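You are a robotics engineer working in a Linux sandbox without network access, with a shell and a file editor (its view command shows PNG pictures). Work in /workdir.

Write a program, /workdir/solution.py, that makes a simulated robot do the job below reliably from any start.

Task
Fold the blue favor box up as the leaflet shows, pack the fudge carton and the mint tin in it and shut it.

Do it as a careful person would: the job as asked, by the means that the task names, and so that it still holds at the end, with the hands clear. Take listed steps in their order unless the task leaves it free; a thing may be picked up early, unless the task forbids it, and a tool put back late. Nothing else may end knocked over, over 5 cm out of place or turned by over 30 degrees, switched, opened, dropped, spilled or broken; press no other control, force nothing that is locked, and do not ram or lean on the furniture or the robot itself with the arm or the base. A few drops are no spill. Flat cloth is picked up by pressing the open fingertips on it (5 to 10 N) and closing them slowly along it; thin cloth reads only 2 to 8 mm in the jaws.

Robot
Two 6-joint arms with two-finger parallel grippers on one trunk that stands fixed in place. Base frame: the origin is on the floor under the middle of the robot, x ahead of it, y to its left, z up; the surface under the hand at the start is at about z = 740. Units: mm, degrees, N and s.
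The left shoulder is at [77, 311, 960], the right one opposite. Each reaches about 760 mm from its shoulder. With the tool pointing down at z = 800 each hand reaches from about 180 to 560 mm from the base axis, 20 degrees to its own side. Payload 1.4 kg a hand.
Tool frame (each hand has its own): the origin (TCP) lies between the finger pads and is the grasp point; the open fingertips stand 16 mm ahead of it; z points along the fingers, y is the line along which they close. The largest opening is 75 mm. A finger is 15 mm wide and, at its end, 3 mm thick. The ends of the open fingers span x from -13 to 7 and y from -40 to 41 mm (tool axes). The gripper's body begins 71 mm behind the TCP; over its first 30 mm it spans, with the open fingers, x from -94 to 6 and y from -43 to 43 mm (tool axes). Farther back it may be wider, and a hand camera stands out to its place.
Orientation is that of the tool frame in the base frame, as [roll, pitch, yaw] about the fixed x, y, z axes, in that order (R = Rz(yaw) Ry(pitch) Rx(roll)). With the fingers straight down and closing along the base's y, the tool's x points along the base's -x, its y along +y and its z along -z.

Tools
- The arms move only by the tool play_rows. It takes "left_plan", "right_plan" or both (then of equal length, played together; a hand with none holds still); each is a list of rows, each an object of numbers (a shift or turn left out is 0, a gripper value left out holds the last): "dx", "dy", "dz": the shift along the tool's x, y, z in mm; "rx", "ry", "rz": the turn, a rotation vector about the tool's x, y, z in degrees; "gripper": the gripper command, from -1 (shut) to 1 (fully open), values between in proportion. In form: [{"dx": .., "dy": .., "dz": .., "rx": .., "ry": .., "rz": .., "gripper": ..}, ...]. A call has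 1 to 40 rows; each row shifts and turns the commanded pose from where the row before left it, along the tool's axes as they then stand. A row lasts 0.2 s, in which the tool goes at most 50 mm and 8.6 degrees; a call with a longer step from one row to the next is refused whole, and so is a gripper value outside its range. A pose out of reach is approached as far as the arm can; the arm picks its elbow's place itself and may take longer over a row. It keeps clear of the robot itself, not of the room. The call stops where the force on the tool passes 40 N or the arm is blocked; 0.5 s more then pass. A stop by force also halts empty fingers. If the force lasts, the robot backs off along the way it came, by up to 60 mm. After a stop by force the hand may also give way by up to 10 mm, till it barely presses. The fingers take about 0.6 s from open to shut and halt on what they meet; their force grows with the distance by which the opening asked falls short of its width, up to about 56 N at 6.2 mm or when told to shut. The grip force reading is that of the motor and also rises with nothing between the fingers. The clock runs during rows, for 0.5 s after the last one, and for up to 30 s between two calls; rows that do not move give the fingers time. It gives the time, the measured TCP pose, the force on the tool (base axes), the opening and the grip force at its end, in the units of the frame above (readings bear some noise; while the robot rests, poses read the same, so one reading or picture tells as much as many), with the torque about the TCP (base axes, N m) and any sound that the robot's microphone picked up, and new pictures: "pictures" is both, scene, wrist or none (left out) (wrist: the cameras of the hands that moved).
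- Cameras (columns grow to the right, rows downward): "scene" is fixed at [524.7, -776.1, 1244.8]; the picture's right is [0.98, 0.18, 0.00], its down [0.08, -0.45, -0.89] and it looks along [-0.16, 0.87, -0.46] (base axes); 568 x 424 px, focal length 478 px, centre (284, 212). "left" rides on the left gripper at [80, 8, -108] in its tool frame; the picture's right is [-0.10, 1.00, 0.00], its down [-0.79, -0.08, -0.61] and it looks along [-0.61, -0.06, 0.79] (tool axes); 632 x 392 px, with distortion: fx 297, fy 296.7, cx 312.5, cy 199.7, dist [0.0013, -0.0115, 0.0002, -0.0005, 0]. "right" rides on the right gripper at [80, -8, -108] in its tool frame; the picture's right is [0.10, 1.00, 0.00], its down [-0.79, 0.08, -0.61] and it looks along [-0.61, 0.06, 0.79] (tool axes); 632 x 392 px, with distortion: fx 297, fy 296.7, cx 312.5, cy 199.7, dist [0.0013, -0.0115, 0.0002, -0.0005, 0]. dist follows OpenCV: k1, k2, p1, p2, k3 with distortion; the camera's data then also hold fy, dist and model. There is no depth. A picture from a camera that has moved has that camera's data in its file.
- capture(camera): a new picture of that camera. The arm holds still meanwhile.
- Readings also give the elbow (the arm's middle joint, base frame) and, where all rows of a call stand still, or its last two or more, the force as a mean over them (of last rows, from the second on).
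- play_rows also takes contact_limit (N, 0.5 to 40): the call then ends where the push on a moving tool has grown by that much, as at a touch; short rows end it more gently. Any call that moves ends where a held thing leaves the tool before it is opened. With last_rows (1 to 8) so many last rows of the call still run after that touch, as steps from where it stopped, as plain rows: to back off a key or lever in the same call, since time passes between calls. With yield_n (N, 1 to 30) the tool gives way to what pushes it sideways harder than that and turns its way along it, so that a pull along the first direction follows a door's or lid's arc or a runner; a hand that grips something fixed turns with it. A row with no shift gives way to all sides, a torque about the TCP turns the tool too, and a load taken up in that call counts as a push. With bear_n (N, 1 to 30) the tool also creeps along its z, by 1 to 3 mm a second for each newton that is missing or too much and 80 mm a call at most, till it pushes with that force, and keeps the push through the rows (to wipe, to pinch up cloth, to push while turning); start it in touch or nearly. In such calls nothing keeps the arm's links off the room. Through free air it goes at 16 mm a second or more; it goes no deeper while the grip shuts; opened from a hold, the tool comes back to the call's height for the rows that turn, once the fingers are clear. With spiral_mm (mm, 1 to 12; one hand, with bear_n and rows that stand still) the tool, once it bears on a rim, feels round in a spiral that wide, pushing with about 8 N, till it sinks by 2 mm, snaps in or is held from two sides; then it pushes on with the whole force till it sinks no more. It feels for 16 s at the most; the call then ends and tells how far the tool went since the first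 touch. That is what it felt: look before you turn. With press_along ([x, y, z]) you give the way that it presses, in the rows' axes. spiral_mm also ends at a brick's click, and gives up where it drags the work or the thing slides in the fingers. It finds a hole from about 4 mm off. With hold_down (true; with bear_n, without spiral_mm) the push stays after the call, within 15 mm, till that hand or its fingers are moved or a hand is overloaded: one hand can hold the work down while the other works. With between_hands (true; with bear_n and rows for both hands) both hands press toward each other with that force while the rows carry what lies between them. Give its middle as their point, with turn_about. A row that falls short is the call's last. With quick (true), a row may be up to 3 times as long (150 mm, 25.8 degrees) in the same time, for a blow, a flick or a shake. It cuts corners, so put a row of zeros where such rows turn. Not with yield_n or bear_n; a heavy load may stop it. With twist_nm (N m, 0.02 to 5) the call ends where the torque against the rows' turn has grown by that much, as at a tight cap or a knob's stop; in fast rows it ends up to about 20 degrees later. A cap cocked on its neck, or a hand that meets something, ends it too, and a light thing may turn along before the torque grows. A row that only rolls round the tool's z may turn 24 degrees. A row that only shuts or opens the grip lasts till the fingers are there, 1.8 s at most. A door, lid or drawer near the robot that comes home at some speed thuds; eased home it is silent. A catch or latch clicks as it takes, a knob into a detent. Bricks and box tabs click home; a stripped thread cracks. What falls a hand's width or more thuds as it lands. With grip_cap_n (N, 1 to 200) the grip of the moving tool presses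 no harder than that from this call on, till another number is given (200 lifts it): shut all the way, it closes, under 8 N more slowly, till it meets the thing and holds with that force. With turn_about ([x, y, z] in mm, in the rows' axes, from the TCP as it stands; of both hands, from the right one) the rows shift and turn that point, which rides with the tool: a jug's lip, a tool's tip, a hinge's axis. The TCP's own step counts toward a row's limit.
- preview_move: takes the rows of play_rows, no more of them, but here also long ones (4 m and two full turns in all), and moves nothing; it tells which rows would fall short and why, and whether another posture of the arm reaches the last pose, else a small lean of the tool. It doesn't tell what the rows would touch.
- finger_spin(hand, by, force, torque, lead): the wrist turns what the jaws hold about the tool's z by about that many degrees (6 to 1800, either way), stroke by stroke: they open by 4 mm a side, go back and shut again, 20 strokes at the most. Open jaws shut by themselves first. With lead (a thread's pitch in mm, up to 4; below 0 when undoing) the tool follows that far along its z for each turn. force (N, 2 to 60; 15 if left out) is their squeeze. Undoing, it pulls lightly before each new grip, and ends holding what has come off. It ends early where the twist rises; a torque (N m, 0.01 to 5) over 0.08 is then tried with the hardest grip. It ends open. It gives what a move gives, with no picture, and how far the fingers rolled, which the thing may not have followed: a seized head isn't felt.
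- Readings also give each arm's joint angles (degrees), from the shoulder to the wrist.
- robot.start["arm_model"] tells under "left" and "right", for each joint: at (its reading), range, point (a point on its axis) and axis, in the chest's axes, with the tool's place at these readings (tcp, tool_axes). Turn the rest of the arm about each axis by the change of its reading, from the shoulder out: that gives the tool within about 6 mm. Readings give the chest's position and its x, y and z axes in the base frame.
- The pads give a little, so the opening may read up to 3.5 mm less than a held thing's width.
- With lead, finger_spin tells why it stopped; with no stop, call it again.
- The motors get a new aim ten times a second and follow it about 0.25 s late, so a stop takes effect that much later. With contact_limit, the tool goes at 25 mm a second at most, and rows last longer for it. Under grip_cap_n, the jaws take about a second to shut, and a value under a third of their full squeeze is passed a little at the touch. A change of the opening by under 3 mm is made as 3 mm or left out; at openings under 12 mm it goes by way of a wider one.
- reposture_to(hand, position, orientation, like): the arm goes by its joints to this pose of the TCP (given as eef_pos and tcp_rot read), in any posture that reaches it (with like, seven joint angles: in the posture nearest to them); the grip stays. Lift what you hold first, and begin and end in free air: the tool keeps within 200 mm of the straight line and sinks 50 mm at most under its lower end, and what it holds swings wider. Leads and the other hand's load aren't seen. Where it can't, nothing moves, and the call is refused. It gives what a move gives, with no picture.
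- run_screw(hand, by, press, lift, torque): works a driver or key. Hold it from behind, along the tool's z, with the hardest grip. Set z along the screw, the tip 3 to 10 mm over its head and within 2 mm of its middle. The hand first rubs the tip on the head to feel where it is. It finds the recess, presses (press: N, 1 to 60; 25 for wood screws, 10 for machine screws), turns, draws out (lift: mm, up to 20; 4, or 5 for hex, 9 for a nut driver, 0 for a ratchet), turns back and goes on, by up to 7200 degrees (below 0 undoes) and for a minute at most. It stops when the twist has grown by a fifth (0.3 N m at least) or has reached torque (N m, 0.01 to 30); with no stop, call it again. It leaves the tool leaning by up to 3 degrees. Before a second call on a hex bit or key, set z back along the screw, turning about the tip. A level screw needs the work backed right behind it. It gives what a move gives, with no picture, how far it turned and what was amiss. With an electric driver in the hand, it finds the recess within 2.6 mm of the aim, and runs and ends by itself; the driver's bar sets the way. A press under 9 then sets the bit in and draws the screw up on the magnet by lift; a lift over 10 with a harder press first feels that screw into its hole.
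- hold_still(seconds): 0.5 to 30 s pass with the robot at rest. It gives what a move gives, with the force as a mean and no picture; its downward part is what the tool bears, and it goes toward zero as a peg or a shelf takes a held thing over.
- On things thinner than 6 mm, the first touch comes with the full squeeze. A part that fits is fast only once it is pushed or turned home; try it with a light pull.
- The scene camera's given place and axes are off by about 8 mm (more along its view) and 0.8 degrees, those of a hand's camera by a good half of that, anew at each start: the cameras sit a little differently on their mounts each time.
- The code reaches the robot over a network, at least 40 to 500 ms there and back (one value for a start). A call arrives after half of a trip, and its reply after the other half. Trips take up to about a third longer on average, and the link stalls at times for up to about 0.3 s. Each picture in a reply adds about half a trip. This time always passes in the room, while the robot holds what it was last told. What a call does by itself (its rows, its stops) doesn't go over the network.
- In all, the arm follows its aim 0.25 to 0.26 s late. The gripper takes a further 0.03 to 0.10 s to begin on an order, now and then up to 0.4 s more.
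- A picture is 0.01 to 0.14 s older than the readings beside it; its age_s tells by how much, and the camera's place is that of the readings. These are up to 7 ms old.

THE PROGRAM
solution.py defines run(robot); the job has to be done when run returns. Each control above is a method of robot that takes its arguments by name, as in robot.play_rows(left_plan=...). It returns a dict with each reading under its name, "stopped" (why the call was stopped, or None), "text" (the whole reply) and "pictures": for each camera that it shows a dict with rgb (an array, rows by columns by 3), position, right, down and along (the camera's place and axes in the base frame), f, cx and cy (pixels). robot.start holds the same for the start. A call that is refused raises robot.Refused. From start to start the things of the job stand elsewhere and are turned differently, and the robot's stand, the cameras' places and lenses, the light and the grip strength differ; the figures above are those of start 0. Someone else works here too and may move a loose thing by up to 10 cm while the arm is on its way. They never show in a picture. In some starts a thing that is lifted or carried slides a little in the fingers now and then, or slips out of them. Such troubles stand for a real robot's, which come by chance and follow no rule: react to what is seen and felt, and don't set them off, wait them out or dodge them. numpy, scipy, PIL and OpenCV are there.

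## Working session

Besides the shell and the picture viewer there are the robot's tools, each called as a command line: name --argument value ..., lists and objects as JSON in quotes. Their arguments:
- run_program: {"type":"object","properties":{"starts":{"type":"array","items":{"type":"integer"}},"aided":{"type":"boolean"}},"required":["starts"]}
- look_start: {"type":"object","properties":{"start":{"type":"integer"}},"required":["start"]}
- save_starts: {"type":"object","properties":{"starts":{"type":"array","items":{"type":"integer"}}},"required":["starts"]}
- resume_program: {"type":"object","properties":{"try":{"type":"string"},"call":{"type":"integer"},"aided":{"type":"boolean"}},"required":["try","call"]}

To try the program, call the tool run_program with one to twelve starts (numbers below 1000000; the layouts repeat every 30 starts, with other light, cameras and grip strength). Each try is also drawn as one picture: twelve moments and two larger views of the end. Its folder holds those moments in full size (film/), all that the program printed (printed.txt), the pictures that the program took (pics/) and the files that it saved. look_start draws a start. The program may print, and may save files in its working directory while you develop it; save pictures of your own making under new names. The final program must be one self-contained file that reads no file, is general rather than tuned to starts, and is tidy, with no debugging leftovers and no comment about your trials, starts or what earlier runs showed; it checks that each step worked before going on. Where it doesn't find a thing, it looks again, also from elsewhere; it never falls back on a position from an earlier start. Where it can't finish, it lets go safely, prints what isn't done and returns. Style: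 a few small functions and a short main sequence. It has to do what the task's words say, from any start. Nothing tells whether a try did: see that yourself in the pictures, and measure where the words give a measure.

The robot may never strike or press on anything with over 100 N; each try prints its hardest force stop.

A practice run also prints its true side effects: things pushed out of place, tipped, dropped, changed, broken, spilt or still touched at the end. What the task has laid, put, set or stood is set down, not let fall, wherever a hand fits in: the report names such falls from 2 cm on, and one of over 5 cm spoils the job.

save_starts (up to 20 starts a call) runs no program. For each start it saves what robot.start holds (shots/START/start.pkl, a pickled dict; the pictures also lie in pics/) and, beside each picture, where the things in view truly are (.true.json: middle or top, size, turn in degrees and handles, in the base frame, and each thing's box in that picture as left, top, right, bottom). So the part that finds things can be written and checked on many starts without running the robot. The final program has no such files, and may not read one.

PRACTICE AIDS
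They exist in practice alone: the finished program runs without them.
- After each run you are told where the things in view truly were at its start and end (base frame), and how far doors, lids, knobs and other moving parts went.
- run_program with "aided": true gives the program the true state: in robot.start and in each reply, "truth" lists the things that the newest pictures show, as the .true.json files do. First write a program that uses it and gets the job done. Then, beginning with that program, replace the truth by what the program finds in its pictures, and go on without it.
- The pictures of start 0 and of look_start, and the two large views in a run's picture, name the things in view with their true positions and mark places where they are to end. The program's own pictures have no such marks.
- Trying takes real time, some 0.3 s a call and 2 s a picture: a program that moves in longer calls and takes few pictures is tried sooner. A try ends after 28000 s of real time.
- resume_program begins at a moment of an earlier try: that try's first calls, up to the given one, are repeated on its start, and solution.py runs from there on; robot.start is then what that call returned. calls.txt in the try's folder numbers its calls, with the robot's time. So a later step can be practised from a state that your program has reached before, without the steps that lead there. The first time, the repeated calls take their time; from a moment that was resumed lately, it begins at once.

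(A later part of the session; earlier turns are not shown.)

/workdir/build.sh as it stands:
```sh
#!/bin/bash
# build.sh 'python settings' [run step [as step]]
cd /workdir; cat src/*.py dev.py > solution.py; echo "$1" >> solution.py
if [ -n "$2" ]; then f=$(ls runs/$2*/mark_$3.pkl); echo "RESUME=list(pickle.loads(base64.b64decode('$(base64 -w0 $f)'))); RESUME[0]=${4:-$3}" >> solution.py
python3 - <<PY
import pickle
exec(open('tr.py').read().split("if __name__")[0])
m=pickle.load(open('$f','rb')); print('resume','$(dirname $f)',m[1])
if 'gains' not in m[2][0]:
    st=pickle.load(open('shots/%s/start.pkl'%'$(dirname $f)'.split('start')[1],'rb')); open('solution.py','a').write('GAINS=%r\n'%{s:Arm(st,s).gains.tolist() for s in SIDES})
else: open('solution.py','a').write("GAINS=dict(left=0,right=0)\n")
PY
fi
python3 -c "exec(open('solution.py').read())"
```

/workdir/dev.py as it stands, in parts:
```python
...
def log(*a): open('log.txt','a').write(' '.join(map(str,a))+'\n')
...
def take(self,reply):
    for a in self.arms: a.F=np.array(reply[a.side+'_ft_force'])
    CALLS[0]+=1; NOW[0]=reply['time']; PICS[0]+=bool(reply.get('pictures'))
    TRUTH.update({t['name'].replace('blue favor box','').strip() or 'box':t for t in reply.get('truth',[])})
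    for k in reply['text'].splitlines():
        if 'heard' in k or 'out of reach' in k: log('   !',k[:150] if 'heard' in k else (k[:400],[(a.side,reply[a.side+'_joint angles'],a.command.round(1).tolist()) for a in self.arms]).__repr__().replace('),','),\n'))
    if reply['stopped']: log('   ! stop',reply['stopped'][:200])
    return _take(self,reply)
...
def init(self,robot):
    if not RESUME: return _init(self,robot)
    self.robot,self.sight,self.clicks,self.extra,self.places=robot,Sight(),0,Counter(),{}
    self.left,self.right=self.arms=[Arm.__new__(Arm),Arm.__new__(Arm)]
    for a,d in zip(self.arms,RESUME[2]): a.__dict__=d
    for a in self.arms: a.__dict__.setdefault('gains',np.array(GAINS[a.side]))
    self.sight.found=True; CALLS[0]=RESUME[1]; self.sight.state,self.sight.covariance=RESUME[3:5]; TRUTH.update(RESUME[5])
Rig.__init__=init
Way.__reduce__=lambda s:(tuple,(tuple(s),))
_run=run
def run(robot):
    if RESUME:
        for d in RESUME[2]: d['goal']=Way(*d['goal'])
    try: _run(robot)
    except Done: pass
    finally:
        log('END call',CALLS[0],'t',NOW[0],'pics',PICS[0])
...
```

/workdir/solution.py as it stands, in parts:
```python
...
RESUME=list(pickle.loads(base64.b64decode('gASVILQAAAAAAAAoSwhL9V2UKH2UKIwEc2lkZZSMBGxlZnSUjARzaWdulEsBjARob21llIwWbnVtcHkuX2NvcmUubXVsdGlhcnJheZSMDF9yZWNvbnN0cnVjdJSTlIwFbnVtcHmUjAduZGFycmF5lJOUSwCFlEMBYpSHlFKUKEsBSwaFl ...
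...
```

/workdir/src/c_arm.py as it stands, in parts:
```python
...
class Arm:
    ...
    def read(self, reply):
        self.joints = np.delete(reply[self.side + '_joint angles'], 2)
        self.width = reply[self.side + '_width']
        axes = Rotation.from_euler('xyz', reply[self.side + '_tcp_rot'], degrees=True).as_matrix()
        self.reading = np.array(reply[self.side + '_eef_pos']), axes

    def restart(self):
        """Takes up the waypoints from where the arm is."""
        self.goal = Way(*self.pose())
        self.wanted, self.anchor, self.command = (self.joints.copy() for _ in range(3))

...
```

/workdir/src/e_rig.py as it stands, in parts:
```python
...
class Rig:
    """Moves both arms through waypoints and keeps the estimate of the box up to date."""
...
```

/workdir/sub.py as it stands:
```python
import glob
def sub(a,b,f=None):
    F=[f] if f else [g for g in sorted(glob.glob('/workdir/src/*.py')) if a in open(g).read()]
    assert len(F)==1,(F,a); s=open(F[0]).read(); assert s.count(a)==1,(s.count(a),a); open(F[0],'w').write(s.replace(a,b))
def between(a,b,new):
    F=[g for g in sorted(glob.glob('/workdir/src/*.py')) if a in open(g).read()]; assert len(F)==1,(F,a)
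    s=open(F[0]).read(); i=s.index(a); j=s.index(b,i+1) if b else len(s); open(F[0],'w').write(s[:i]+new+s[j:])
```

resume_program --try "109_start29" --call 245 --aided true

```text
start 29: the program ran to its end; ended at 831 s after 66 calls; force stops 0; side effects: none; picture: runs/110_start29/film.png
truly, at the start (base frame, mm): blue favor box middle [418.0, 151.0, 741.0], turned -99.0 degrees; fudge carton middle [553.0, 345.0, 749.0], turned 145.0 degrees; blue favor box inside top [420.0, 150.0, 743.0], turned -99.0 degrees; mint tin middle [524.0, -52.0, 749.0], turned -172.0 degrees; blue favor box left front ear middle [349.0, 275.0, 741.0], turned to -0.0 degrees (shut 90.0, open 0.0); blue favor box left side middle [435.0, 262.0, 741.0], turned to -0.0 degrees (shut 90.0, open 0.0); blue favor box inner wall middle [275.0, 172.0, 741.0], turned to -0.0 degrees (shut 90.0, open 0.0)
truly, at the end (base frame, mm): blue favor box middle [343.0, 93.0, 741.0], turned -180.0 degrees; fudge carton middle [321.0, 415.0, 749.0], turned 179.0 degrees; blue favor box inside top [343.0, 91.0, 743.0], turned -180.0 degrees; mint tin middle [325.0, -410.0, 749.0], turned 158.0 degrees; blue favor box left back ear middle [437.0, 7.0, 767.0], turned to -14.9 degrees (shut 90.0, open 0.0); blue favor box back wall middle [343.0, 6.0, 741.0], turned to 0.0 degrees (shut 90.0, open 0.0); blue favor box wall top middle [343.0, 152.0, 793.0], turned to 85.1 degrees (shut 90.0, open 0.0); blue favor box lid middle [343.0, -76.0, 742.0], turned to 0.0 degrees (shut 90.0, open 0.0); blue favor box left side middle [430.0, 93.0, 767.0], turned to 89.0 degrees (shut 90.0, open 0.0); blue favor box left lid wing middle [444.0, -79.0, 742.0], turned to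 0.3 degrees (shut 90.0, open 0.0); blue favor box right back ear middle [248.0, 7.0, 767.0], turned to -15.9 degrees (shut 90.0, open 0.0); blue favor box front wall middle [343.0, 155.0, 767.0], turned to 89.5 degrees (shut 90.0, open 0.0); blue favor box inner wall middle [343.0, 148.0, 768.0], turned to 94.1 degrees (shut 90.0, open 0.0); blue favor box lid flap middle [343.0, -154.0, 742.0], turned to -0.0 degrees (shut 90.0, open 0.0); blue favor box right front ear middle [285.0, 151.0, 767.0], turned to 89.6 degrees (shut 90.0, open 0.0); blue favor box right side middle [256.0, 93.0, 767.0], turned to 89.6 degrees (shut 90.0, open 0.0)
truly, parts that move: blue favor box left front ear turns from 90 (shut) to 0 (open) degrees: -0 at the start, -31.9 to 151 on the way, 89.6 at the end; blue favor box left side turns from 90 (shut) to 0 (open) degrees: -0 at the start, -0 to 147.7 on the way, 89 at the end; blue favor box inner wall turns from 90 (shut) to 0 (open) degrees: -0 at the start, -1.2 to 106.6 on the way, 94.1 at the end; blue favor box front wall turns from 90 (shut) to 0 (open) degrees: -0 at the start, -0.1 to 90.6 on the way, 89.5 at the end; blue favor box wall top turns from 90 (shut) to 0 (open) degrees: -0 at the start, -0 to 98.5 on the way, 85.1 at the end; blue favor box right side turns from 90 (shut) to 0 (open) degrees: -0 at the start, -0 to 148.2 on the way, 89.6 at the end; blue favor box right front ear turns from 90 (shut) to 0 (open) degrees: -0 at the start, -33.8 to 148.9 on the way, 89.6 at the end; blue favor box back wall turns from 90 (shut) to 0 (open) degrees: -0 at the start, -0.1 to 0.7 on the way, 0 at the end
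```

```bash
cd /workdir; awk '/^== /{s=$2} s==8' runs/110_start29/log.txt | sed -E 's/\.( +|\])/\1/g; s/\[ +/[/g; s/  +/ /g; s/-0\b/0/g' | cut -c1-150 | grep -v "pinch" | head -90
```

```text
== 8 fold the front wall and the wall top and the inner wall call 245 t 0
 #247 step lr ok 0.83 [345 92 90] err [2 0 0] fw=4/0 wt=-4/0 iw=-4/0 4s
 #249 hold rl ok 0.90 [344 92 90] err [1 0 0] iw=-4/0 1s
 #253 meet l ok 0.88 [344 94 90] err [1 1 0] 1s
 256 lift:16 l[3 -101 7] d[3 2 -4] w57 F[-1 -8 -4] fw=3 wt=2 ls=88 lfe=90 lbe=-15 rs=89 rfe=88 rbe=-16 
 257 lift:16 l[3 -98 20] d[3 0 -3] w57 F[0 -9 -3] fw=5 wt=7 iw=6 BOX[0 1 0 0]
 258 lift:16 l[2 -94 31] d[2 0 -3] w57 F[0 -9 -2] fw=7 wt=12 iw=11 
 259 lift:16 l[2 -85 43] d[2 3 -2] w57 F[-4 -10 3] wt=24 iw=15 
 #263 meet l ok 0.87 [344 94 90] err [1 2 0] 1s
 266 lift:16 l[1 -102 8] d[1 2 -2] w57 F[0 -3 -3] fw=2 wt=13 iw=2 
 267 lift:16 l[1 -99 19] d[1 -1 -3] w57 F[-1 -4 -4] fw=5 wt=17 iw=4 
 268 lift:16 l[1 -94 29] d[1 -1 -3] w57 F[0 -4 -3] fw=8 wt=20 iw=6 
 269 lift:16 l[1 -88 40] d[1 -2 -3] w57 F[-1 -5 -3] fw=12 wt=24 iw=9 
 270 lift:16 l[1 -83 48] d[1 -3 -4] w57 F[0 -5 -4] fw=16 wt=26 iw=10 
 271 lift:16 l[1 -74 58] d[1 -3 -3] w57 F[0 -4 -3] fw=21 wt=28 
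 272 lift:16 l[1 -65 67] d[1 -4 -2] w57 F[0 -4 -3] fw=28 
 273 lift:16 l[1 -55 75] d[1 -4 -1] w56 F[-1 -4 -2] fw=36 
 274 lift:16 l[0 -45 82] d[0 -4 -1] w56 F[-1 -4 -2] fw=44 
 275 lift:16 l[0 -32 88] d[0 -2 1] w56 F[-5 -5 0] fw=53 wt=26 
 #279 step lr ok 0.83 [344 92 90] err [1 0 0] fw=25/23 wt=5/13 iw=5/1 5s
 #281 hold rl ok 0.89 [344 92 90] err [1 0 0] wt=5/13 iw=5/1 1s
 284 roll_front:13 l[-1 -131 18] d[-1 -1 -2] w56 F[1 0 2] fw=23 wt=13 iw=1 BOX[0 -1 0 0]
 #285 roll_front l ok 0.87 [344 93 90] err [1 0 0] wt=6/13 iw=6/1 1s
 286 roll_front:15 l[1 -112 24] d[1 -1 4] w56 F[3 -4 -2] wt=15 
 287 roll_front:15 l[1 -95 44] d[1 2 1] w56 F[-1 -2 -4] fw=37 wt=16 iw=3 
 288 roll_front:15 l[1 -74 58] d[1 2 1] w56 F[-1 -2 -4] fw=48 wt=20 iw=5 
 289 roll_front:15 l[1 -58 65] d[1 0 1] w56 F[0 -3 -2] fw=59 
 290 roll_front:15 l[2 -38 68] d[2 3 2] w56 F[0 -3 -2] fw=74 
 291 roll_front:15 l[1 -15 69] d[2 0 1] w56 F[-5 -5 3] fw=90 wt=23 rfe=90 
 292 roll_front:15 l[1 -2 62] d[1 -9 0] w56 F[-4 -6 4] wt=50 iw=11 
 293 roll_front:16 l[1 1 51] d[1 -11 -1] w56 F[-5 -6 5] wt=80 
 294 roll_front:21 l[0 15 42] d[0 -3 -2] w48 F[-4 -4 4] wt=96 iw=9 ls=90 
 295 roll_front:21 l[0 20 36] d[0 2 0] w40 F[-6 -3 6] wt=98 iw=14 
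 296 roll_front:21 l[0 18 34] d[0 2 6] w35 F[0 0 11] iw=22 
 ! heard: click, click
 #311 step lr ok 0.80 [345 92 90] err [2 -1 0] fw=89/90 wt=87/85 iw=87/94 4s
END call 311 t 830.4 pics 8
```

```bash
cd /workdir && python3 - <<'E'
from sub import *
sub("""TRUTH.update(RESUME[5])
Rig.__init__=init""","""TRUTH.update(RESUME[5])
    if REPOSE is not None:
        for a in self.arms: a.read(robot.start); a.restart(); a.sent=a.reading
        for a in self.arms:
            p,ax=a.reading; self.take(robot.reposture_to(hand=a.side,position=p.tolist(),orientation=Rotation.from_matrix(ax).as_euler('xyz',degrees=True).tolist(),like=np.insert(a.joints,2,0).tolist())); a.restart(); a.sent=p,ax
        for k,v in REPOSE.items():
            if k=='pose': self.sight.state[:3]=v
            else: self.sight[k]=v
REPOSE=None
Rig.__init__=init""","/workdir/dev.py")
E
./build.sh "VERB=2; KEEP=1; STOP=8; TRIES=3; REPOSE={'front wall':30,'wall top':25}; WATCH=('lift','roll_front','pinch')" 109_start29 8
```

```text
resume runs/109_start29 245
```

resume_program --try "109_start29" --call 299 --aided true

```text
start 29: the program ran to its end; ended at 1192 s after 158 calls; force stops 0; side effects: none; picture: runs/111_start29/film.png
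truly, at the start (base frame, mm): blue favor box middle [418.0, 151.0, 741.0], turned -99.0 degrees; fudge carton middle [553.0, 345.0, 749.0], turned 145.0 degrees; blue favor box inside top [420.0, 150.0, 743.0], turned -99.0 degrees; mint tin middle [524.0, -52.0, 749.0], turned -172.0 degrees; blue favor box left front ear middle [349.0, 275.0, 741.0], turned to -0.0 degrees (shut 90.0, open 0.0); blue favor box left side middle [435.0, 262.0, 741.0], turned to -0.0 degrees (shut 90.0, open 0.0); blue favor box inner wall middle [275.0, 172.0, 741.0], turned to -0.0 degrees (shut 90.0, open 0.0)
truly, at the end (base frame, mm): blue favor box middle [352.0, 68.0, 742.0], turned 176.0 degrees; fudge carton middle [321.0, 415.0, 749.0], turned 179.0 degrees; blue favor box inside top [352.0, 66.0, 743.0], turned 176.0 degrees; mint tin middle [325.0, -410.0, 749.0], turned 158.0 degrees; blue favor box inner wall middle [359.0, 169.0, 786.0], turned to -1.4 degrees (shut 90.0, open 0.0); blue favor box wall top middle [359.0, 177.0, 758.0], turned to 92.6 degrees (shut 90.0, open 0.0); blue favor box right front ear middle [298.0, 131.0, 768.0], turned to 88.0 degrees (shut 90.0, open 0.0); blue favor box left front ear middle [414.0, 123.0, 768.0], turned to 89.8 degrees (shut 90.0, open 0.0); blue favor box right back ear middle [252.0, -12.0, 767.0], turned to -15.7 degrees (shut 90.0, open 0.0); blue favor box front wall middle [358.0, 154.0, 748.0], turned to 15.3 degrees (shut 90.0, open 0.0); blue favor box back wall middle [347.0, -19.0, 742.0], turned to -0.0 degrees (shut 90.0, open 0.0); blue favor box right side middle [265.0, 73.0, 767.0], turned to 88.5 degrees (shut 90.0, open 0.0); blue favor box left back ear middle [441.0, -24.0, 767.0], turned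 to -14.7 degrees (shut 90.0, open 0.0); blue favor box left side middle [439.0, 63.0, 767.0], turned to 88.3 degrees (shut 90.0, open 0.0); blue favor box lid middle [342.0, -101.0, 742.0], turned to -0.0 degrees (shut 90.0, open 0.0); blue favor box right lid wing middle [241.0, -98.0, 742.0], turned to 0.2 degrees (shut 90.0, open 0.0)
truly, parts that move: blue favor box left front ear turns from 90 (shut) to 0 (open) degrees: -0 at the start, -0 to 107 on the way, 89.8 at the end; blue favor box left side turns from 90 (shut) to 0 (open) degrees: -0 at the start, -0 to 92 on the way, 88.3 at the end; blue favor box inner wall turns from 90 (shut) to 0 (open) degrees: -0 at the start, -7.9 to 14.5 on the way, -1.4 at the end; blue favor box left back ear turns from 90 (shut) to 0 (open) degrees: -15 at the start, -15 to -14.7 on the way, -14.7 at the end; blue favor box back wall turns from 90 (shut) to 0 (open) degrees: -0 at the start, -0 to 0.2 on the way, -0 at the end; blue favor box lid turns from 90 (shut) to 0 (open) degrees: 0.2 at the start, -0.1 to 0.2 on the way, -0 at the end; blue favor box left lid wing turns from 90 (shut) to 0 (open) degrees: 0.3 at the start, 0.2 to 0.3 on the way, 0.2 at the end; blue favor box wall top turns from 90 (shut) to 0 (open) degrees: 0.1 at the start, 0.1 to 157.3 on the way, 92.6 at the end
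The job is not finished: could not fold the front wall and the wall top and the inner wall.
```

```bash
cd /workdir; cat > lg3.sh <<'E'
awk -v a=$2 '/^== /{s=$2} s==a' runs/$1*/log.txt | sed -E 's/\.( +|\])/\1/g; s/\[ +/[/g; s/  +/ /g; s/-0\b/0/g' | cut -c1-150
E
chmod +x lg3.sh; ./lg3.sh 111 8 | awk '/pinch/{n++; if(n>3) next} !/pinch/{n=0} 1'
```

```text
== 8 fold the front wall and the wall top and the inner wall call 247 t 805
 #249 step lr ok 0.73 [344 92 90] err [2 0 0] fw=29/22 wt=22/36 iw=22/2 5s
 #251 hold rl ok 0.87 [344 91 90] err [2 -1 0] wt=19/36 iw=19/2 1s
 254 roll_front:13 l[-6 -104 51] d[-6 -1 1] w56 F[-1 -2 3] fw=17 wt=40 iw=3 ls=88 lfe=90 lbe=-15 rs=89 rfe=88 rbe=-16 
 #255 roll_front l ok 0.66 [344 92 90] err [2 0 0] fw=27/17 wt=19/37 iw=19/3 0s
 256 roll_front:15 l[2 -80 55] d[2 4 5] w56 F[5 -2 -3] wt=37 
 257 roll_front:15 l[2 -67 61] d[2 5 4] w56 F[6 -2 -2] 
 258 roll_front:15 l[0 -56 65] d[0 6 4] w56 F[1 -1 -3] 
 259 roll_front:15 l[0 -47 67] d[0 5 3] w56 F[-1 0 -3] fw=20 
 260 roll_front:15 l[2 -36 68] d[1 5 3] w56 F[-1 -1 -3] fw=26 wt=39 
 261 roll_front:15 l[2 -17 68] d[2 -2 1] w56 F[-4 -4 1] fw=33 wt=50 iw=5 
 262 roll_front:15 l[2 0 64] d[2 -6 1] w56 F[-5 -5 2] fw=35 wt=71 iw=9 
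 263 roll_front:16 l[2 -3 48] d[2 -15 -4] w56 F[-4 -5 3] fw=21 wt=89 
 264 roll_front:21 l[1 5 40] d[1 -13 -4] w49 F[-3 -6 4] fw=23 wt=112 
 265 roll_front:21 l[1 2 36] d[1 -16 0] w40 F[-4 -6 6] wt=117 rs=90 
 266 roll_front:21 l[1 0 28] d[1 -15 0] w35 F[0 -2 6] fw=16 wt=130 lfe=95 rfe=95 
 267 pinch:1 l[1 0 8] d[1 -14 3] w32 F[0 -1 9] fw=0 wt=157 lfe=100 rs=88 rfe=100 
 268 pinch:1 l[3 4 15] d[3 0 8] w0 F[2 2 0] fw=2 ls=82 lfe=102 rs=87 rfe=104 BOX[0 -1 0 1]
 269 pinch:1 l[4 4 14] d[4 0 7] w13 F[-2 0 0] fw=3 lfe=107 rfe=106 
 #299 step lr ok 0.82 [344 93 90] err [2 -1 0] fw=7/5 wt=47/92 iw=51/2 4s
 #301 hold rl ok 0.91 [343 93 90] err [1 -1 0] wt=47/92 iw=49/2 1s
 304 roll_front:13 l[-2 -39 21] d[-2 -4 -1] w56 F[2 0 2] ls=88 lfe=84 BOX[0 -1 0 0]
 #305 roll_front l ok 0.83 [343 94 91] err [1 0 1] wt=47/92 iw=50/2 0s
 306 roll_front:15 l[0 -24 23] d[0 -9 1] w59 F[5 -5 -3] fw=8 
 307 roll_front:15 l[-1 -20 35] d[-1 -9 -2] w59 F[-1 -5 -4] fw=22 
 308 roll_front:15 l[0 -14 45] d[0 -13 -4] w59 F[0 -6 -4] fw=35 
 309 roll_front:15 l[0 -5 53] d[0 -17 -4] w59 F[-1 -6 0] fw=48 
 310 roll_front:15 l[-1 10 63] d[-1 -16 3] w59 F[-2 -8 3] fw=70 wt=90 ls=86 lfe=87 
 311 roll_front:16 l[2 2 45] d[2 -10 -7] w56 F[-5 -4 1] fw=48 wt=96 lfe=90 
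 312 roll_front:21 l[4 -1 40] d[4 -19 -4] w48 F[-4 -6 5] fw=45 wt=107 rfe=86 BOX[0 1 0 0]
 313 roll_front:21 l[3 -7 36] d[3 -25 0] w41 F[-4 -8 6] fw=40 wt=113 rs=88 rfe=88 
 314 roll_front:21 l[2 -11 30] d[2 -27 2] w35 F[2 -4 8] fw=30 wt=120 ls=88 rs=90 
 315 pinch:1 l[0 -16 16] d[0 -30 11] w32 F[0 -6 15] fw=10 wt=135 ls=92 
 316 pinch:1 l[0 -37 29] d[0 -40 22] w3 F[3 -3 10] fw=0 wt=111 iw=-6 ls=88 lfe=86 
 317 pinch:1 l[2 -26 25] d[2 -31 18] w14 F[-2 -5 3] fw=5 wt=117 iw=1 
 #347 step lr FAIL 0.49 [345 120 88] err [-3 40 0] fw=81/16 wt=65/93 iw=65/-1 lfe=83/90 9s
 #349 step lrlr FAIL 0.41 [345 120 88] err [-3 40 0] fw=80/16 wt=60/93 iw=60/-1 lfe=83/90 15s
 #349 step lr ok 0.75 [350 80 88] err [2 0 0] fw=80/16 wt=60/93 iw=60/-1 lfe=83/90 1s
 #351 step lr ok 0.74 [350 80 88] err [2 0 0] fw=18/16 wt=47/93 iw=49/-1 4s
 #353 hold rl ok 0.87 [349 80 88] err [1 0 0] wt=43/93 iw=51/-1 1s
 356 roll_front:13 l[-1 -37 29] d[-1 -4 -1] w56 F[0 -1 3] fw=16 wt=92 iw=-1 lfe=90 BOX[6 12 0 -3]
 #357 roll_front l ok 0.78 [348 82 88] err [0 2 0] wt=44/92 iw=56/-1 0s
 358 roll_front:15 l[0 -20 34] d[0 -7 3] w59 F[5 -5 -1] fw=20 
 359 roll_front:15 l[0 -14 44] d[0 -7 2] w59 F[-1 -5 -2] fw=34 
 360 roll_front:15 l[0 -6 53] d[0 -8 1] w59 F[0 -4 -1] fw=47 
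 361 roll_front:15 l[0 5 61] d[0 -9 4] w59 F[-1 -5 1] fw=63 
 362 roll_front:15 l[0 20 66] d[0 -7 6] w59 F[0 -5 4] fw=80 rfe=89 
 363 roll_front:16 l[3 4 45] d[3 -9 -7] w56 F[-5 -5 2] fw=45 wt=99 
 364 roll_front:21 l[3 1 39] d[3 -17 -5] w48 F[-4 -6 5] wt=112 rfe=86 
 365 roll_front:21 l[3 -5 35] d[3 -24 -1] w41 F[-4 -8 6] fw=38 wt=116 lfe=86 
 366 roll_front:21 l[2 -9 31] d[2 -25 2] w35 F[1 -3 8] fw=30 wt=121 ls=90 
 367 pinch:1 l[0 -16 14] d[0 -30 9] w32 F[-1 -5 16] fw=9 wt=136 iw=1 ls=92 lfe=88 rfe=88 
 368 pinch:1 l[0 -33 27] d[0 -37 20] w5 F[4 -2 8] fw=0 wt=113 iw=-6 ls=88 lfe=86 
 369 pinch:1 l[2 -27 24] d[2 -31 17] w14 F[-2 -7 4] fw=4 wt=116 iw=2 
 TROUBLE #397 could not fold the front wall and the wall top and the inner wall ['fold:1287', 'attempt:1381']
END call 403 t 1191.4 pics 11
```

```bash
cd /workdir; ls; wc -l src/*.py; cat build.sh; cat dev.py
```

```text
body.py
build.sh
cal0.py
cal1.py
core.py
cov.py
d1.py
d2.py
d3.py
d4.py
d5.py
dev.py
dev0.py
dry.py
dry2.py
fit0.py
h_shut_old.py
kc.py
kin.py
lg.sh
lg2.sh
lg3.sh
lib0.py
lib1.py
lib2.py
mk.sh
mont.py
pics
runs
shots
solution.py
src
start0
steps.py
sub.py
t.py
t10.py
t11.py
t12.py
t13.py
t14.py
t15.py
t16.py
t17.py
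t18.py
t19.py
t2.py
t20.py
t3.py
t4.py
t5.py
t6.py
t7.py
t8.py
t9.py
tf.py
tf2.py
tm.py
tm2.py
tr.py
ts.py
tsc.py
tv.py
v
   66 src/a_base.py
   90 src/b_card.py
  141 src/c_arm.py
  247 src/d_sight.py
  145 src/e_rig.py
  202 src/f_prep.py
  236 src/g_fold.py
  131 src/h_shut.py
   56 src/i_main.py
 1314 total
#!/bin/bash
# build.sh 'python settings' [run step [as step]]
cd /workdir; cat src/*.py dev.py > solution.py; echo "$1" >> solution.py
if [ -n "$2" ]; then f=$(ls runs/$2*/mark_$3.pkl); echo "RESUME=list(pickle.loads(base64.b64decode('$(base64 -w0 $f)'))); RESUME[0]=${4:-$3}" >> solution.py
python3 - <<PY
import pickle
exec(open('tr.py').read().split("if __name__")[0])
m=pickle.load(open('$f','rb')); print('resume','$(dirname $f)',m[1])
if 'gains' not in m[2][0]:
    st=pickle.load(open('shots/%s/start.pkl'%'$(dirname $f)'.split('start')[1],'rb')); open('solution.py','a').write('GAINS=%r\n'%{s:Arm(st,s).gains.tolist() for s in SIDES})
else: open('solution.py','a').write("GAINS=dict(left=0,right=0)\n")
PY
fi
python3 -c "exec(open('solution.py').read())"


# ======== dev hooks
import pickle, base64, sys, time, traceback
np.set_printoptions(precision=0, suppress=True, linewidth=200)
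def log(*a): open('log.txt','a').write(' '.join(map(str,a))+'\n')
TRUTH={}; CALLS=[0]; REC=[]; NOW=[0]; PICS=[0]; STEP=[0]; VERB=0; STOP=None; RESUME=None; KEEP=0; TRIES=9
def short(n): return ''.join(w[0] for w in n.split()) if ' ' in n else n
def caller():
    fr=sys._getframe(2)
    while fr.f_code.co_name in('move','travel','hover','grip','withdraw','play','learn','wait','survey','_move','<listcomp>'): fr=fr.f_back
    return fr
_take=Rig.take
def take(self,reply):
    for a in self.arms: a.F=np.array(reply[a.side+'_ft_force'])
    CALLS[0]+=1; NOW[0]=reply['time']; PICS[0]+=bool(reply.get('pictures'))
    TRUTH.update({t['name'].replace('blue favor box','').strip() or 'box':t for t in reply.get('truth',[])})
    for k in reply['text'].splitlines():
        if 'heard' in k or 'out of reach' in k: log('   !',k[:150] if 'heard' in k else (k[:400],[(a.side,reply[a.side+'_joint angles'],a.command.round(1).tolist()) for a in self.arms]).__repr__().replace('),','),\n'))
    if reply['stopped']: log('   ! stop',reply['stopped'][:200])
    return _take(self,reply)
Rig.take=take
def truepose():
    b=TRUTH.get('box'); return b and np.array([*b['centre'][:2],b['yaw']-90])
_learn=Rig.learn
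def learn(self,views,moved,folded=(),least=.55):
    if KEEP: REC.append(dict(views=[(v.lens,v.arm.side,v.joints,v.mount) for v in views],moved=moved,folded=list(folded),state=self.sight.state.copy(),cov=self.sight.covariance.copy(),truth=dict(TRUTH),call=CALLS[0]))
    t0=time.process_time(); ok=_learn(self,views,moved,folded,least); s=self.sight; t=truepose(); txt=''
    if t is not None:
        d=s.state[:3]-t; d[2]=wrap(d[2]); txt=f'err {d} '
        txt+=' '.join(f'{short(n)}={s[n]:.0f}/{TRUTH[n]["now"]:.0f}' for n in NAMES if n in TRUTH and 'now' in TRUTH[n] and (n in folded or abs(s[n]-TRUTH[n]['now'])>4))
    else: txt=' '.join(f'{short(n)}={s[n]:.0f}' for n in folded)
    if VERB or not ok or folded or s.match<.62: log(f'  #{CALLS[0]} {caller().f_code.co_name}',"".join(v.arm.side[0] for v in views),'ok' if ok else 'FAIL',f'{s.match:.2f}',s.state[:3],txt,f'{time.process_time()-t0:.0f}s')
    return ok
Rig.learn=learn
_mv=Rig.move
def _move(self,paths,*a,**k):
    _mv(self,paths,*a,**k)
    if VERB>1:
        fr=caller(); f=fr.f_locals.get('frame'); name=fr.f_code.co_name
        if VERB>2 or name in WATCH:
            log(f'    {CALLS[0]} {name}:{fr.f_lineno-fr.f_code.co_firstlineno}',*[f'{a.side[0]}{f.where(a) if f else a.pose()[0]} d{(a.pose()[0]-a.goal.point)@(f.place()[1] if f else np.eye(3))} w{a.width:.0f} F{a.F@(f.place()[1] if f else np.eye(3))}' for a in paths],
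                *[f'{short(n)}={TRUTH[n]["now"]:.0f}' for n in SHOW if n in TRUTH and changed(n)],boxmove(f))
Rig.move=_move
BOX=[None]
def boxmove(f):
    t=truepose()
    if t is None or f is None: return ''
    t=np.r_[t,TRUTH['box']['centre'][2]]
    if BOX[0] is None: BOX[0]=t
    d=t-BOX[0]; d[2]=wrap(d[2])
    if np.abs(d).max()<1: return ''
    BOX[0]=t; return f'BOX{np.r_[np.r_[d[:2],d[3]]@f.place()[1],d[2]]}'
WATCH=(); SHOW=NAMES[1:]; LAST={}
def changed(n):
    v=TRUTH[n].get('now',0)
    if abs(v-LAST.get(n,0))<1.5: return False
    LAST[n]=v; return True
_attempt=attempt
class Done(BaseException): pass
def attempt(rig,what,step,tries=4):
    STEP[0]+=1
    if RESUME and STEP[0]<RESUME[0]: return
    pickle.dump((STEP[0],CALLS[0],[a.__dict__ for a in rig.arms],rig.sight.state,rig.sight.covariance,TRUTH),open(f'mark_{STEP[0]}.pkl','wb'))
    if STOP and STEP[0]>STOP: raise Done
    log(f'== {STEP[0]} {what} call {CALLS[0]} t {NOW[0]:.0f}')
    _attempt(rig,what,step,min(tries,TRIES))
_recover=Rig.recover
def recover(self):
    e=sys.exc_info(); log(f'  TROUBLE #{CALLS[0]}',e[1],[f'{t.name}:{t.lineno}' for t in traceback.extract_tb(e[2])[1:-1]]); _recover(self)
Rig.recover=recover
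_init=Rig.__init__
def init(self,robot):
    if not RESUME: return _init(self,robot)
    self.robot,self.sight,self.clicks,self.extra,self.places=robot,Sight(),0,Counter(),{}
    self.left,self.right=self.arms=[Arm.__new__(Arm),Arm.__new__(Arm)]
    for a,d in zip(self.arms,RESUME[2]): a.__dict__=d
    for a in self.arms: a.__dict__.setdefault('gains',np.array(GAINS[a.side]))
    self.sight.found=True; CALLS[0]=RESUME[1]; self.sight.state,self.sight.covariance=RESUME[3:5]; TRUTH.update(RESUME[5])
    if REPOSE is not None:
        for a in self.arms: a.read(robot.start); a.restart(); a.sent=a.reading
        for a in self.arms:
            p,ax=a.reading; self.take(robot.reposture_to(hand=a.side,position=p.tolist(),orientation=Rotation.from_matrix(ax).as_euler('xyz',degrees=True).tolist(),like=np.insert(a.joints,2,0).tolist())); a.restart(); a.sent=p,ax
        for k,v in REPOSE.items():
            if k=='pose': self.sight.state[:3]=v
            else: self.sight[k]=v
REPOSE=None
Rig.__init__=init
Way.__reduce__=lambda s:(tuple,(tuple(s),))
_run=run
def run(robot):
    if RESUME:
        for d in RESUME[2]: d['goal']=Way(*d['goal'])
    try: _run(robot)
    except Done: pass
    finally:
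        log('END call',CALLS[0],'t',NOW[0],'pics',PICS[0])
        if KEEP: pickle.dump(REC,open('rec.pkl','wb'))
SKIP=0
_over=overbend
def overbend(rig,frame,width,*a):
    global SKIP
    if not SKIP: return _over(rig,frame,width,*a)
    SKIP-=1; rig.wait(3); rig.move({rig_w:[frame([0,-50,25],lean(10)),frame([0,-width,90],lean(20))] for rig_w in [frame.worker]})

GOFF=0
_grasp=grasp_at
def grasp_at(arm,name,place):
    w=_grasp(arm,name,place); return w._replace(point=w.point+GOFF*w.axes[:,0])
_find=View.find
def find(self,name,height=TABLE+19):
    r=_find(self,name,height); t=TRUTH.get(name)
    if t and (r[0] or height!=TABLE+19): log(f'  #{CALLS[0]} find',name,self.arm.side[0],r[0],np.array(r[1:]),'err',np.array(r[1:3])-t['centre'][:2],f'z {height-t["centre"][2]-9:.0f}','off',(np.r_[r[1:3],0]-(self.tcp+self.tool@TIP)*[1,1,0])@self.tool[:,:2] if height!=TABLE+19 else '')
    return r
View.find=find
```

```bash
cd /workdir; cat src/a_base.py src/b_card.py src/c_arm.py
```

```text
"""Folds the blue favor box, packs the fudge carton and the mint tin in it and shuts it.

Units are mm, degrees and N. The card is followed with the hand cameras, whose pictures also
calibrate the arms. Folded card springs back, so each crease is bent well past its angle and held.
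"""
import re
from collections import Counter, namedtuple
from contextlib import suppress
from itertools import product

import cv2
import numpy as np
from scipy.ndimage import binary_fill_holes, map_coordinates
from scipy.spatial.transform import Rotation

X, Y, Z = np.eye(3)
ZERO = np.zeros(3)
DOWN = np.diag([-1., 1, -1])  # the tool's axes with the fingers straight down
TIP = np.array([0, 0, 16.])  # between the fingertips, in tool axes
TABLE = 740.
SIDES = {'left': 1, 'right': -1}


class Failed(Exception):
    """A step did not go as it should."""


# ---------------------------------------------------------------- geometry

def cos(angle):
    return np.cos(np.radians(angle))


def sin(angle):
    return np.sin(np.radians(angle))


def wrap(angle, period=360):
    return (angle + period / 2) % period - period / 2


def heading(vector):
    return np.degrees(np.arctan2(vector[1], vector[0]))


def unit(vectors):
    return vectors / (np.linalg.norm(vectors, axis=-1, keepdims=True) + 1e-12)


def rot(axis, angle):
    x, y, z = axis
    cross = np.array([[0, -z, y], [z, 0, -x], [-y, x, 0]])
    return np.eye(3) + sin(angle) * cross + (1 - cos(angle)) * cross @ cross


def turned(vector):
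    return rot(unit(vector), np.linalg.norm(vector))


def rotvec(matrix):
    return Rotation.from_matrix(matrix).as_rotvec(degrees=True)


def between(start, end, count):
    return np.linspace(start, end, count + 1)[1:]


# ---------------------------------------------------------------- the card

def across(u0, u1, v0, v1=None):
    return [(u0, -v0), (u1, -(v1 or v0)), (u1, v1 or v0), (u0, v0)]


# Each panel's parent and outline on the flat blank: u runs from the base's middle toward the front
# wall, v along that wall. The edge from the last corner to the first is the panel's hinge.
OUTLINES = {
    'base': (None, across(-61.5, 61.5, 86.5)),
    'front wall': ('base', across(61.5, 112.75, 86.5)),
    'wall top': ('front wall', across(112.75, 119.6, 83)),
    'inner wall': ('wall top', across(119.6, 168, 82.5)),
    'back wall': ('base', across(-61.5, -112.5, 86)),
    'lid': ('back wall', across(-112.5, -225.6, 82)),
    'lid flap': ('lid', across(-225.6, -270, 79, 66)),
    **{f'{side} {name}': (parent.format(side), [(u, -sign * v) for u, v in corners])
       for side, sign in SIDES.items() for name, parent, corners in (
           ('side', 'base', [(-58, 86.5), (-58, 137.8), (58, 137.8), (58, 86.5)]),
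           ('front ear', '{} side', [(58, 88.5), (118, 88.5), (118, 126), (100, 136), (58, 136)]),
           ('back ear', '{} side', [(-58, 88.5), (-116, 88.5), (-116, 126), (-98, 136), (-58, 136)]),
           ('lid wing', 'lid', [(-115, 82), (-126, 100), (-145, 116), (-168, 126.5), (-203, 126.5), (-219, 82)]),
           ('tab', 'inner wall', [(160, 32), (171, 32), (171, 65), (160, 65)]))}}
NAMES = list(OUTLINES)


class Card:
    """The blank as hinged slabs, 3 mm thick, with sample points on their rims and faces."""

    def __init__(self):
        self.planes = np.tile([0, 0, 1, 1.5], (len(NAMES), 8, 1))
        self.planes[:, 1, 2] = -1
        self.corners = [np.c_[corners, np.zeros(len(corners))] for _, corners in OUTLINES.values()]
        edges = []
        for i, ends in enumerate(self.corners):
            for k, (a, b) in enumerate(zip(np.roll(ends, 1, 0), ends), 2):
                out = unit(np.cross(b - a, Z))
                out *= np.sign(out @ (a - ends.mean(0)))
                self.planes[i, k] = *out, out @ a
                edges.append((i, k, a, b, out))
        self.hinges = [(a, np.cross(Z, out)) for _, k, a, _, out in edges if k == 2]
        self.blue, rims = np.ones((len(NAMES), 8), bool), []
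        for i, k, a, b, out in edges:
            self.blue[i, k] = self.covers((a + b) / 2 + out).any()  # cut edges show the brown core
            slit = not self.blue[i, k] and self.covers((a + b) / 2 + 4 * out).any()
            count = 0 if slit else int(np.linalg.norm(b - a) / 7)
            rims += [(i, *(a + (b - a) * (j + .5) / count + z * Z), *unit(b - a))
                     for j in range(count) for z in (-1.5, 1.5)]
        self.rims = np.array(rims)
        self.faces = np.array([(i, u, v, 0.) for u in range(-262, 172, 14) for v in range(-132, 133, 22)
                               for i in np.flatnonzero(self.covers([u, v, 0], 4))])

    def carried(self, name):
        """The numbers of a panel and of all that hang on it."""
        return sum((self.carried(child) for child in NAMES if OUTLINES[child][0] == name), [NAMES.index(name)])

    def covers(self, point, margin=0):
        return (self.planes[..., :3] @ point + margin * (self.planes[..., 2] == 0) <= self.planes[..., 3]).all(1)

    def places(self, pose, angles):
        """Every panel's turn and shift, for the box's x, y and heading and its hinge angles."""
        turns, shifts = [rot(Z, pose[2])], [np.array([pose[0], pose[1], TABLE + 1.5])]
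        for name, (point, axis), angle in list(zip(NAMES, self.hinges, angles))[1:]:
            parent = NAMES.index(OUTLINES[name][0])
            turns.append(turns[parent] @ rot(axis, angle))
            shifts.append(shifts[parent] + (turns[parent] - turns[-1]) @ point)
        return np.array(turns), np.array(shifts)

    @staticmethod
    def put(samples, places):
        panel = samples[:, 0].astype(int)
        return np.einsum('nij,nj->ni', places[0][panel], samples[:, 1:4]) + places[1][panel]

    def cast(self, eye, rays, places):
        """How far each ray goes to the card, and whether it meets blue there."""
        normals = self.planes[..., :3] @ places[0].transpose(0, 2, 1)
        room = self.planes[..., 3] - np.einsum('pkj,pj->pk', normals, eye - places[1])
        slope = (rays @ normals.reshape(-1, 3).T).reshape(len(rays), *room.shape) + 1e-12
        reach = room / slope
        entries = np.where(slope < 0, reach, 0)
        depth = entries.max(2)
        depth[(depth >= np.where(slope > 0, reach, np.inf).min(2))] = np.inf
        ray, panel = np.arange(len(rays)), depth.argmin(1)
        depth = depth[ray, panel]
        return depth, self.blue[panel, entries[ray, panel].argmax(1)] & np.isfinite(depth)


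CARD = Card()


# ---------------------------------------------------------------- the arms

# A waypoint: a point of the tool, the tool's axes, the force to push with, the jaws' opening.
Way = namedtuple('Way', 'point axes force opening', defaults=(ZERO, None))


class Arm:
    """One arm's kinematics. Its commands lead the soft joints by their friction and their give."""
    STIFFNESS = np.radians([80, 80, 80, 10, 10, 10])  # N m per degree
    FRICTION = np.array([.35, 1.5, .9, 1.5, 1.2, .8])  # degrees by which each joint trails
    SAG = np.array([0, 0, .1, -.5, 0, 0])
    BACKLASH = np.array([.15, .06, .03, .08, .08, .06])

    def __init__(self, start, side):
        model, joints = start['arm_model'][side], [0, 1, 3, 4, 5, 6]
        chest, chest_axes = np.array(start['chest position']), np.array(start['chest axes'])
        self.side, self.sign = side, SIDES[side]
        self.home, self.range = np.array(model['at'])[joints], np.array(model['range'])[joints]
        self.pivots = np.array(model['point'])[joints] @ chest_axes + chest
        self.axes = unit(np.array(model['axis'])[joints] @ chest_axes)
        self.tcp = np.array(model['tcp']) @ chest_axes + chest
        self.tool = Rotation.from_matrix((np.array(model['tool_axes']) @ chest_axes).T).as_matrix()
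        self.errors, self.lag, self.way = np.zeros(12), np.zeros((2, 6)), np.zeros(6)
        self.point, self.opening = TIP, 75
        rgb = start['pictures'][side]['rgb'].astype(float)
        wood = rgb[(rgb[..., 0] > 1.15 * rgb[..., 2]) & (rgb[..., 0] > 70)]
        self.gains = [165, 140, 105] / np.median(wood, 0)  # the table gives the camera's white balance
        self.read(start)
        self.restart()
        self.sent = self.reading

    def read(self, reply):
        self.joints = np.delete(reply[self.side + '_joint angles'], 2)
        self.width = reply[self.side + '_width']
        axes = Rotation.from_euler('xyz', reply[self.side + '_tcp_rot'], degrees=True).as_matrix()
        self.reading = np.array(reply[self.side + '_eef_pos']), axes

    def restart(self):
        """Takes up the waypoints from where the arm is."""
        self.goal = Way(*self.pose())
        self.wanted, self.anchor, self.command = (self.joints.copy() for _ in range(3))

    def chain(self, joints, errors=np.zeros(12)):
        """The TCP, the tool's axes and each joint's pivot and axis, given the joints' and the foot's errors."""
        turn, pivots, axes = turned(errors[9:]), [], []
        shift = errors[6:9] + self.pivots[0] - turn @ self.pivots[0]
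        for pivot, axis, angle in zip(self.pivots, self.axes, joints + errors[:6] - self.home):
            pivots.append(turn @ pivot + shift)
            axes.append(turn @ axis)
            turn = turn @ rot(axis, angle)
            shift = pivots[-1] - turn @ pivot
        return turn @ self.tcp + shift, turn @ self.tool, np.array(pivots), np.array(axes)

    def pose(self):
        tcp, tool = self.chain(self.joints - self.BACKLASH * self.way, self.errors)[:2]
        return tcp + tool @ self.point, tool

    def use(self, point):
        """Waypoints refer to this point of the tool from now on."""
        self.goal = self.goal._replace(point=self.goal.point + self.goal.axes @ (point - self.point))
        self.point = np.array(point, float)

    def solve(self, way, joints):
        """The joint readings nearest to these that reach the waypoint, and the miss."""
        low, high = self.range[:, 0] + [5, 5, 12, 4, 4, 3], self.range[:, 1] - 4
        for _ in range(40):
            tcp, tool, pivots, axes = self.chain(joints - self.BACKLASH * self.way, self.errors)
            miss = np.r_[(way.point - way.axes @ self.point - tcp) / 200, np.radians(rotvec(way.axes @ tool.T))]
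            if np.linalg.norm(miss) < 2e-4:
                break
            jacobian = np.c_[np.cross(axes, tcp - pivots) / 200, axes].T
            step = jacobian.T @ np.linalg.solve(jacobian @ jacobian.T + 1e-3 * np.eye(6), miss)
            joints = np.clip(joints + np.degrees(step) / max(1, 2 * np.abs(step).max()), low, high)
        return joints, 200 * np.linalg.norm(miss)

    def margin(self, way):
        """How many degrees the joints keep from their limits at a waypoint."""
        bearing = heading(way.point - self.pivots[0])
        roll = np.clip(self.sign * wrap(heading(-way.axes[:, 0]) - bearing), -110, 110)
        joints, miss = self.solve(way, np.array([-self.sign * bearing, 45, 80, 60, 90, roll]))
        return min(*(joints - self.range[:, 0]), *(self.range[:, 1] - joints), joints[2] - 20) - miss

    def eased(self, way):
        """The waypoint, with the fingers leaning outward if it is hard to reach."""
        axis = unit(np.cross(way.point - self.pivots[0], Z))
        leaning = (way._replace(axes=rot(axis, lean) @ way.axes) for lean in range(0, 29, 4))
        return next((way for way in leaning if self.margin(way) > 10), way)

    def lead(self):
        friction = self.FRICTION.copy()
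        friction[1] = .35 + .0037 * np.hypot(*(self.goal.point - self.pivots[0])[:2])
        return self.SAG + friction * self.way + np.where(self.way > 0, self.lag[1], self.lag[0])

    def count(self, way, speed, turn):
        """The number of rows to a waypoint; the table is met slowly."""
        shift = way.point - self.goal.point
        return int(np.ceil(max(1, np.linalg.norm(shift) / speed, -shift[2] / 4 * (way.point[2] < TABLE + 8),
                               np.linalg.norm(rotvec(self.goal.axes.T @ way.axes)) / turn,
                               np.linalg.norm(way.force - self.goal.force) / 3)))

    def advance(self, way, share):
        """Takes the goal a share of the way on; gives the joint command and the opening."""
        point, axes, force, _ = self.goal
        self.goal = Way(point + (way.point - point) * share, axes @ turned(rotvec(axes.T @ way.axes) * share),
                        force + (way.force - force) * share)
        self.wanted, miss = self.solve(self.goal, self.wanted)
        if miss > 8:
            raise Failed(f'the {self.side} hand cannot reach {self.goal.point.round()}')
        moved = np.abs(self.wanted - self.anchor) > .12
        self.way[moved], self.anchor[moved] = np.sign(self.wanted - self.anchor)[moved], self.wanted[moved]
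        tcp, tool, pivots, axes = self.chain(self.wanted)
        torques = np.cross(axes, tcp + tool @ self.point - pivots) @ self.goal.force / 1000
        self.command = self.wanted + self.lead() + torques / self.STIFFNESS
        if way.opening is None:
            return self.command, None
        self.opening += (way.opening - self.opening) * share
        return self.command, self.opening

    def nudge(self):
        """Learns from where the joints came to rest in free air, and commands what is missing."""
        miss, before = self.wanted - self.joints, self.lead()
        used = (self.way > 0).astype(int), np.arange(6)
        self.lag[used] = np.clip(self.lag[used] + miss, -self.FRICTION, self.FRICTION)
        short = np.abs(miss) > [.15, .15, .15, .3, .3, .6]
        self.way[short], self.anchor = np.sign(miss[short]), self.wanted.copy()
        self.command = self.command + np.where(short, self.lead() - before, 0)
        return self.command, None

    def rows(self, command, opening):
        """The rows that take the commanded pose to that of these joint angles."""
        point, axes = self.sent
        self.sent = self.chain(np.clip(command, self.range[:, 0] + 1, self.range[:, 1] - 1))[:2]
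        shift, turn = self.sent[0] - point, rotvec(axes.T @ self.sent[1])
        count = int(np.ceil(max(1, np.linalg.norm(shift) / 49, np.linalg.norm(turn) / 8.5)))
        steps = [np.r_[shift @ axes @ turned(turn * i / count), turn] / count for i in range(count)]
        rows = [dict(zip(('dx', 'dy', 'dz', 'rx', 'ry', 'rz'), step.tolist())) for step in steps]
        if opening is not None:
            rows[-1]['gripper'] = float(np.clip(opening / 37.5 - 1, -1, 1))
        return rows
```

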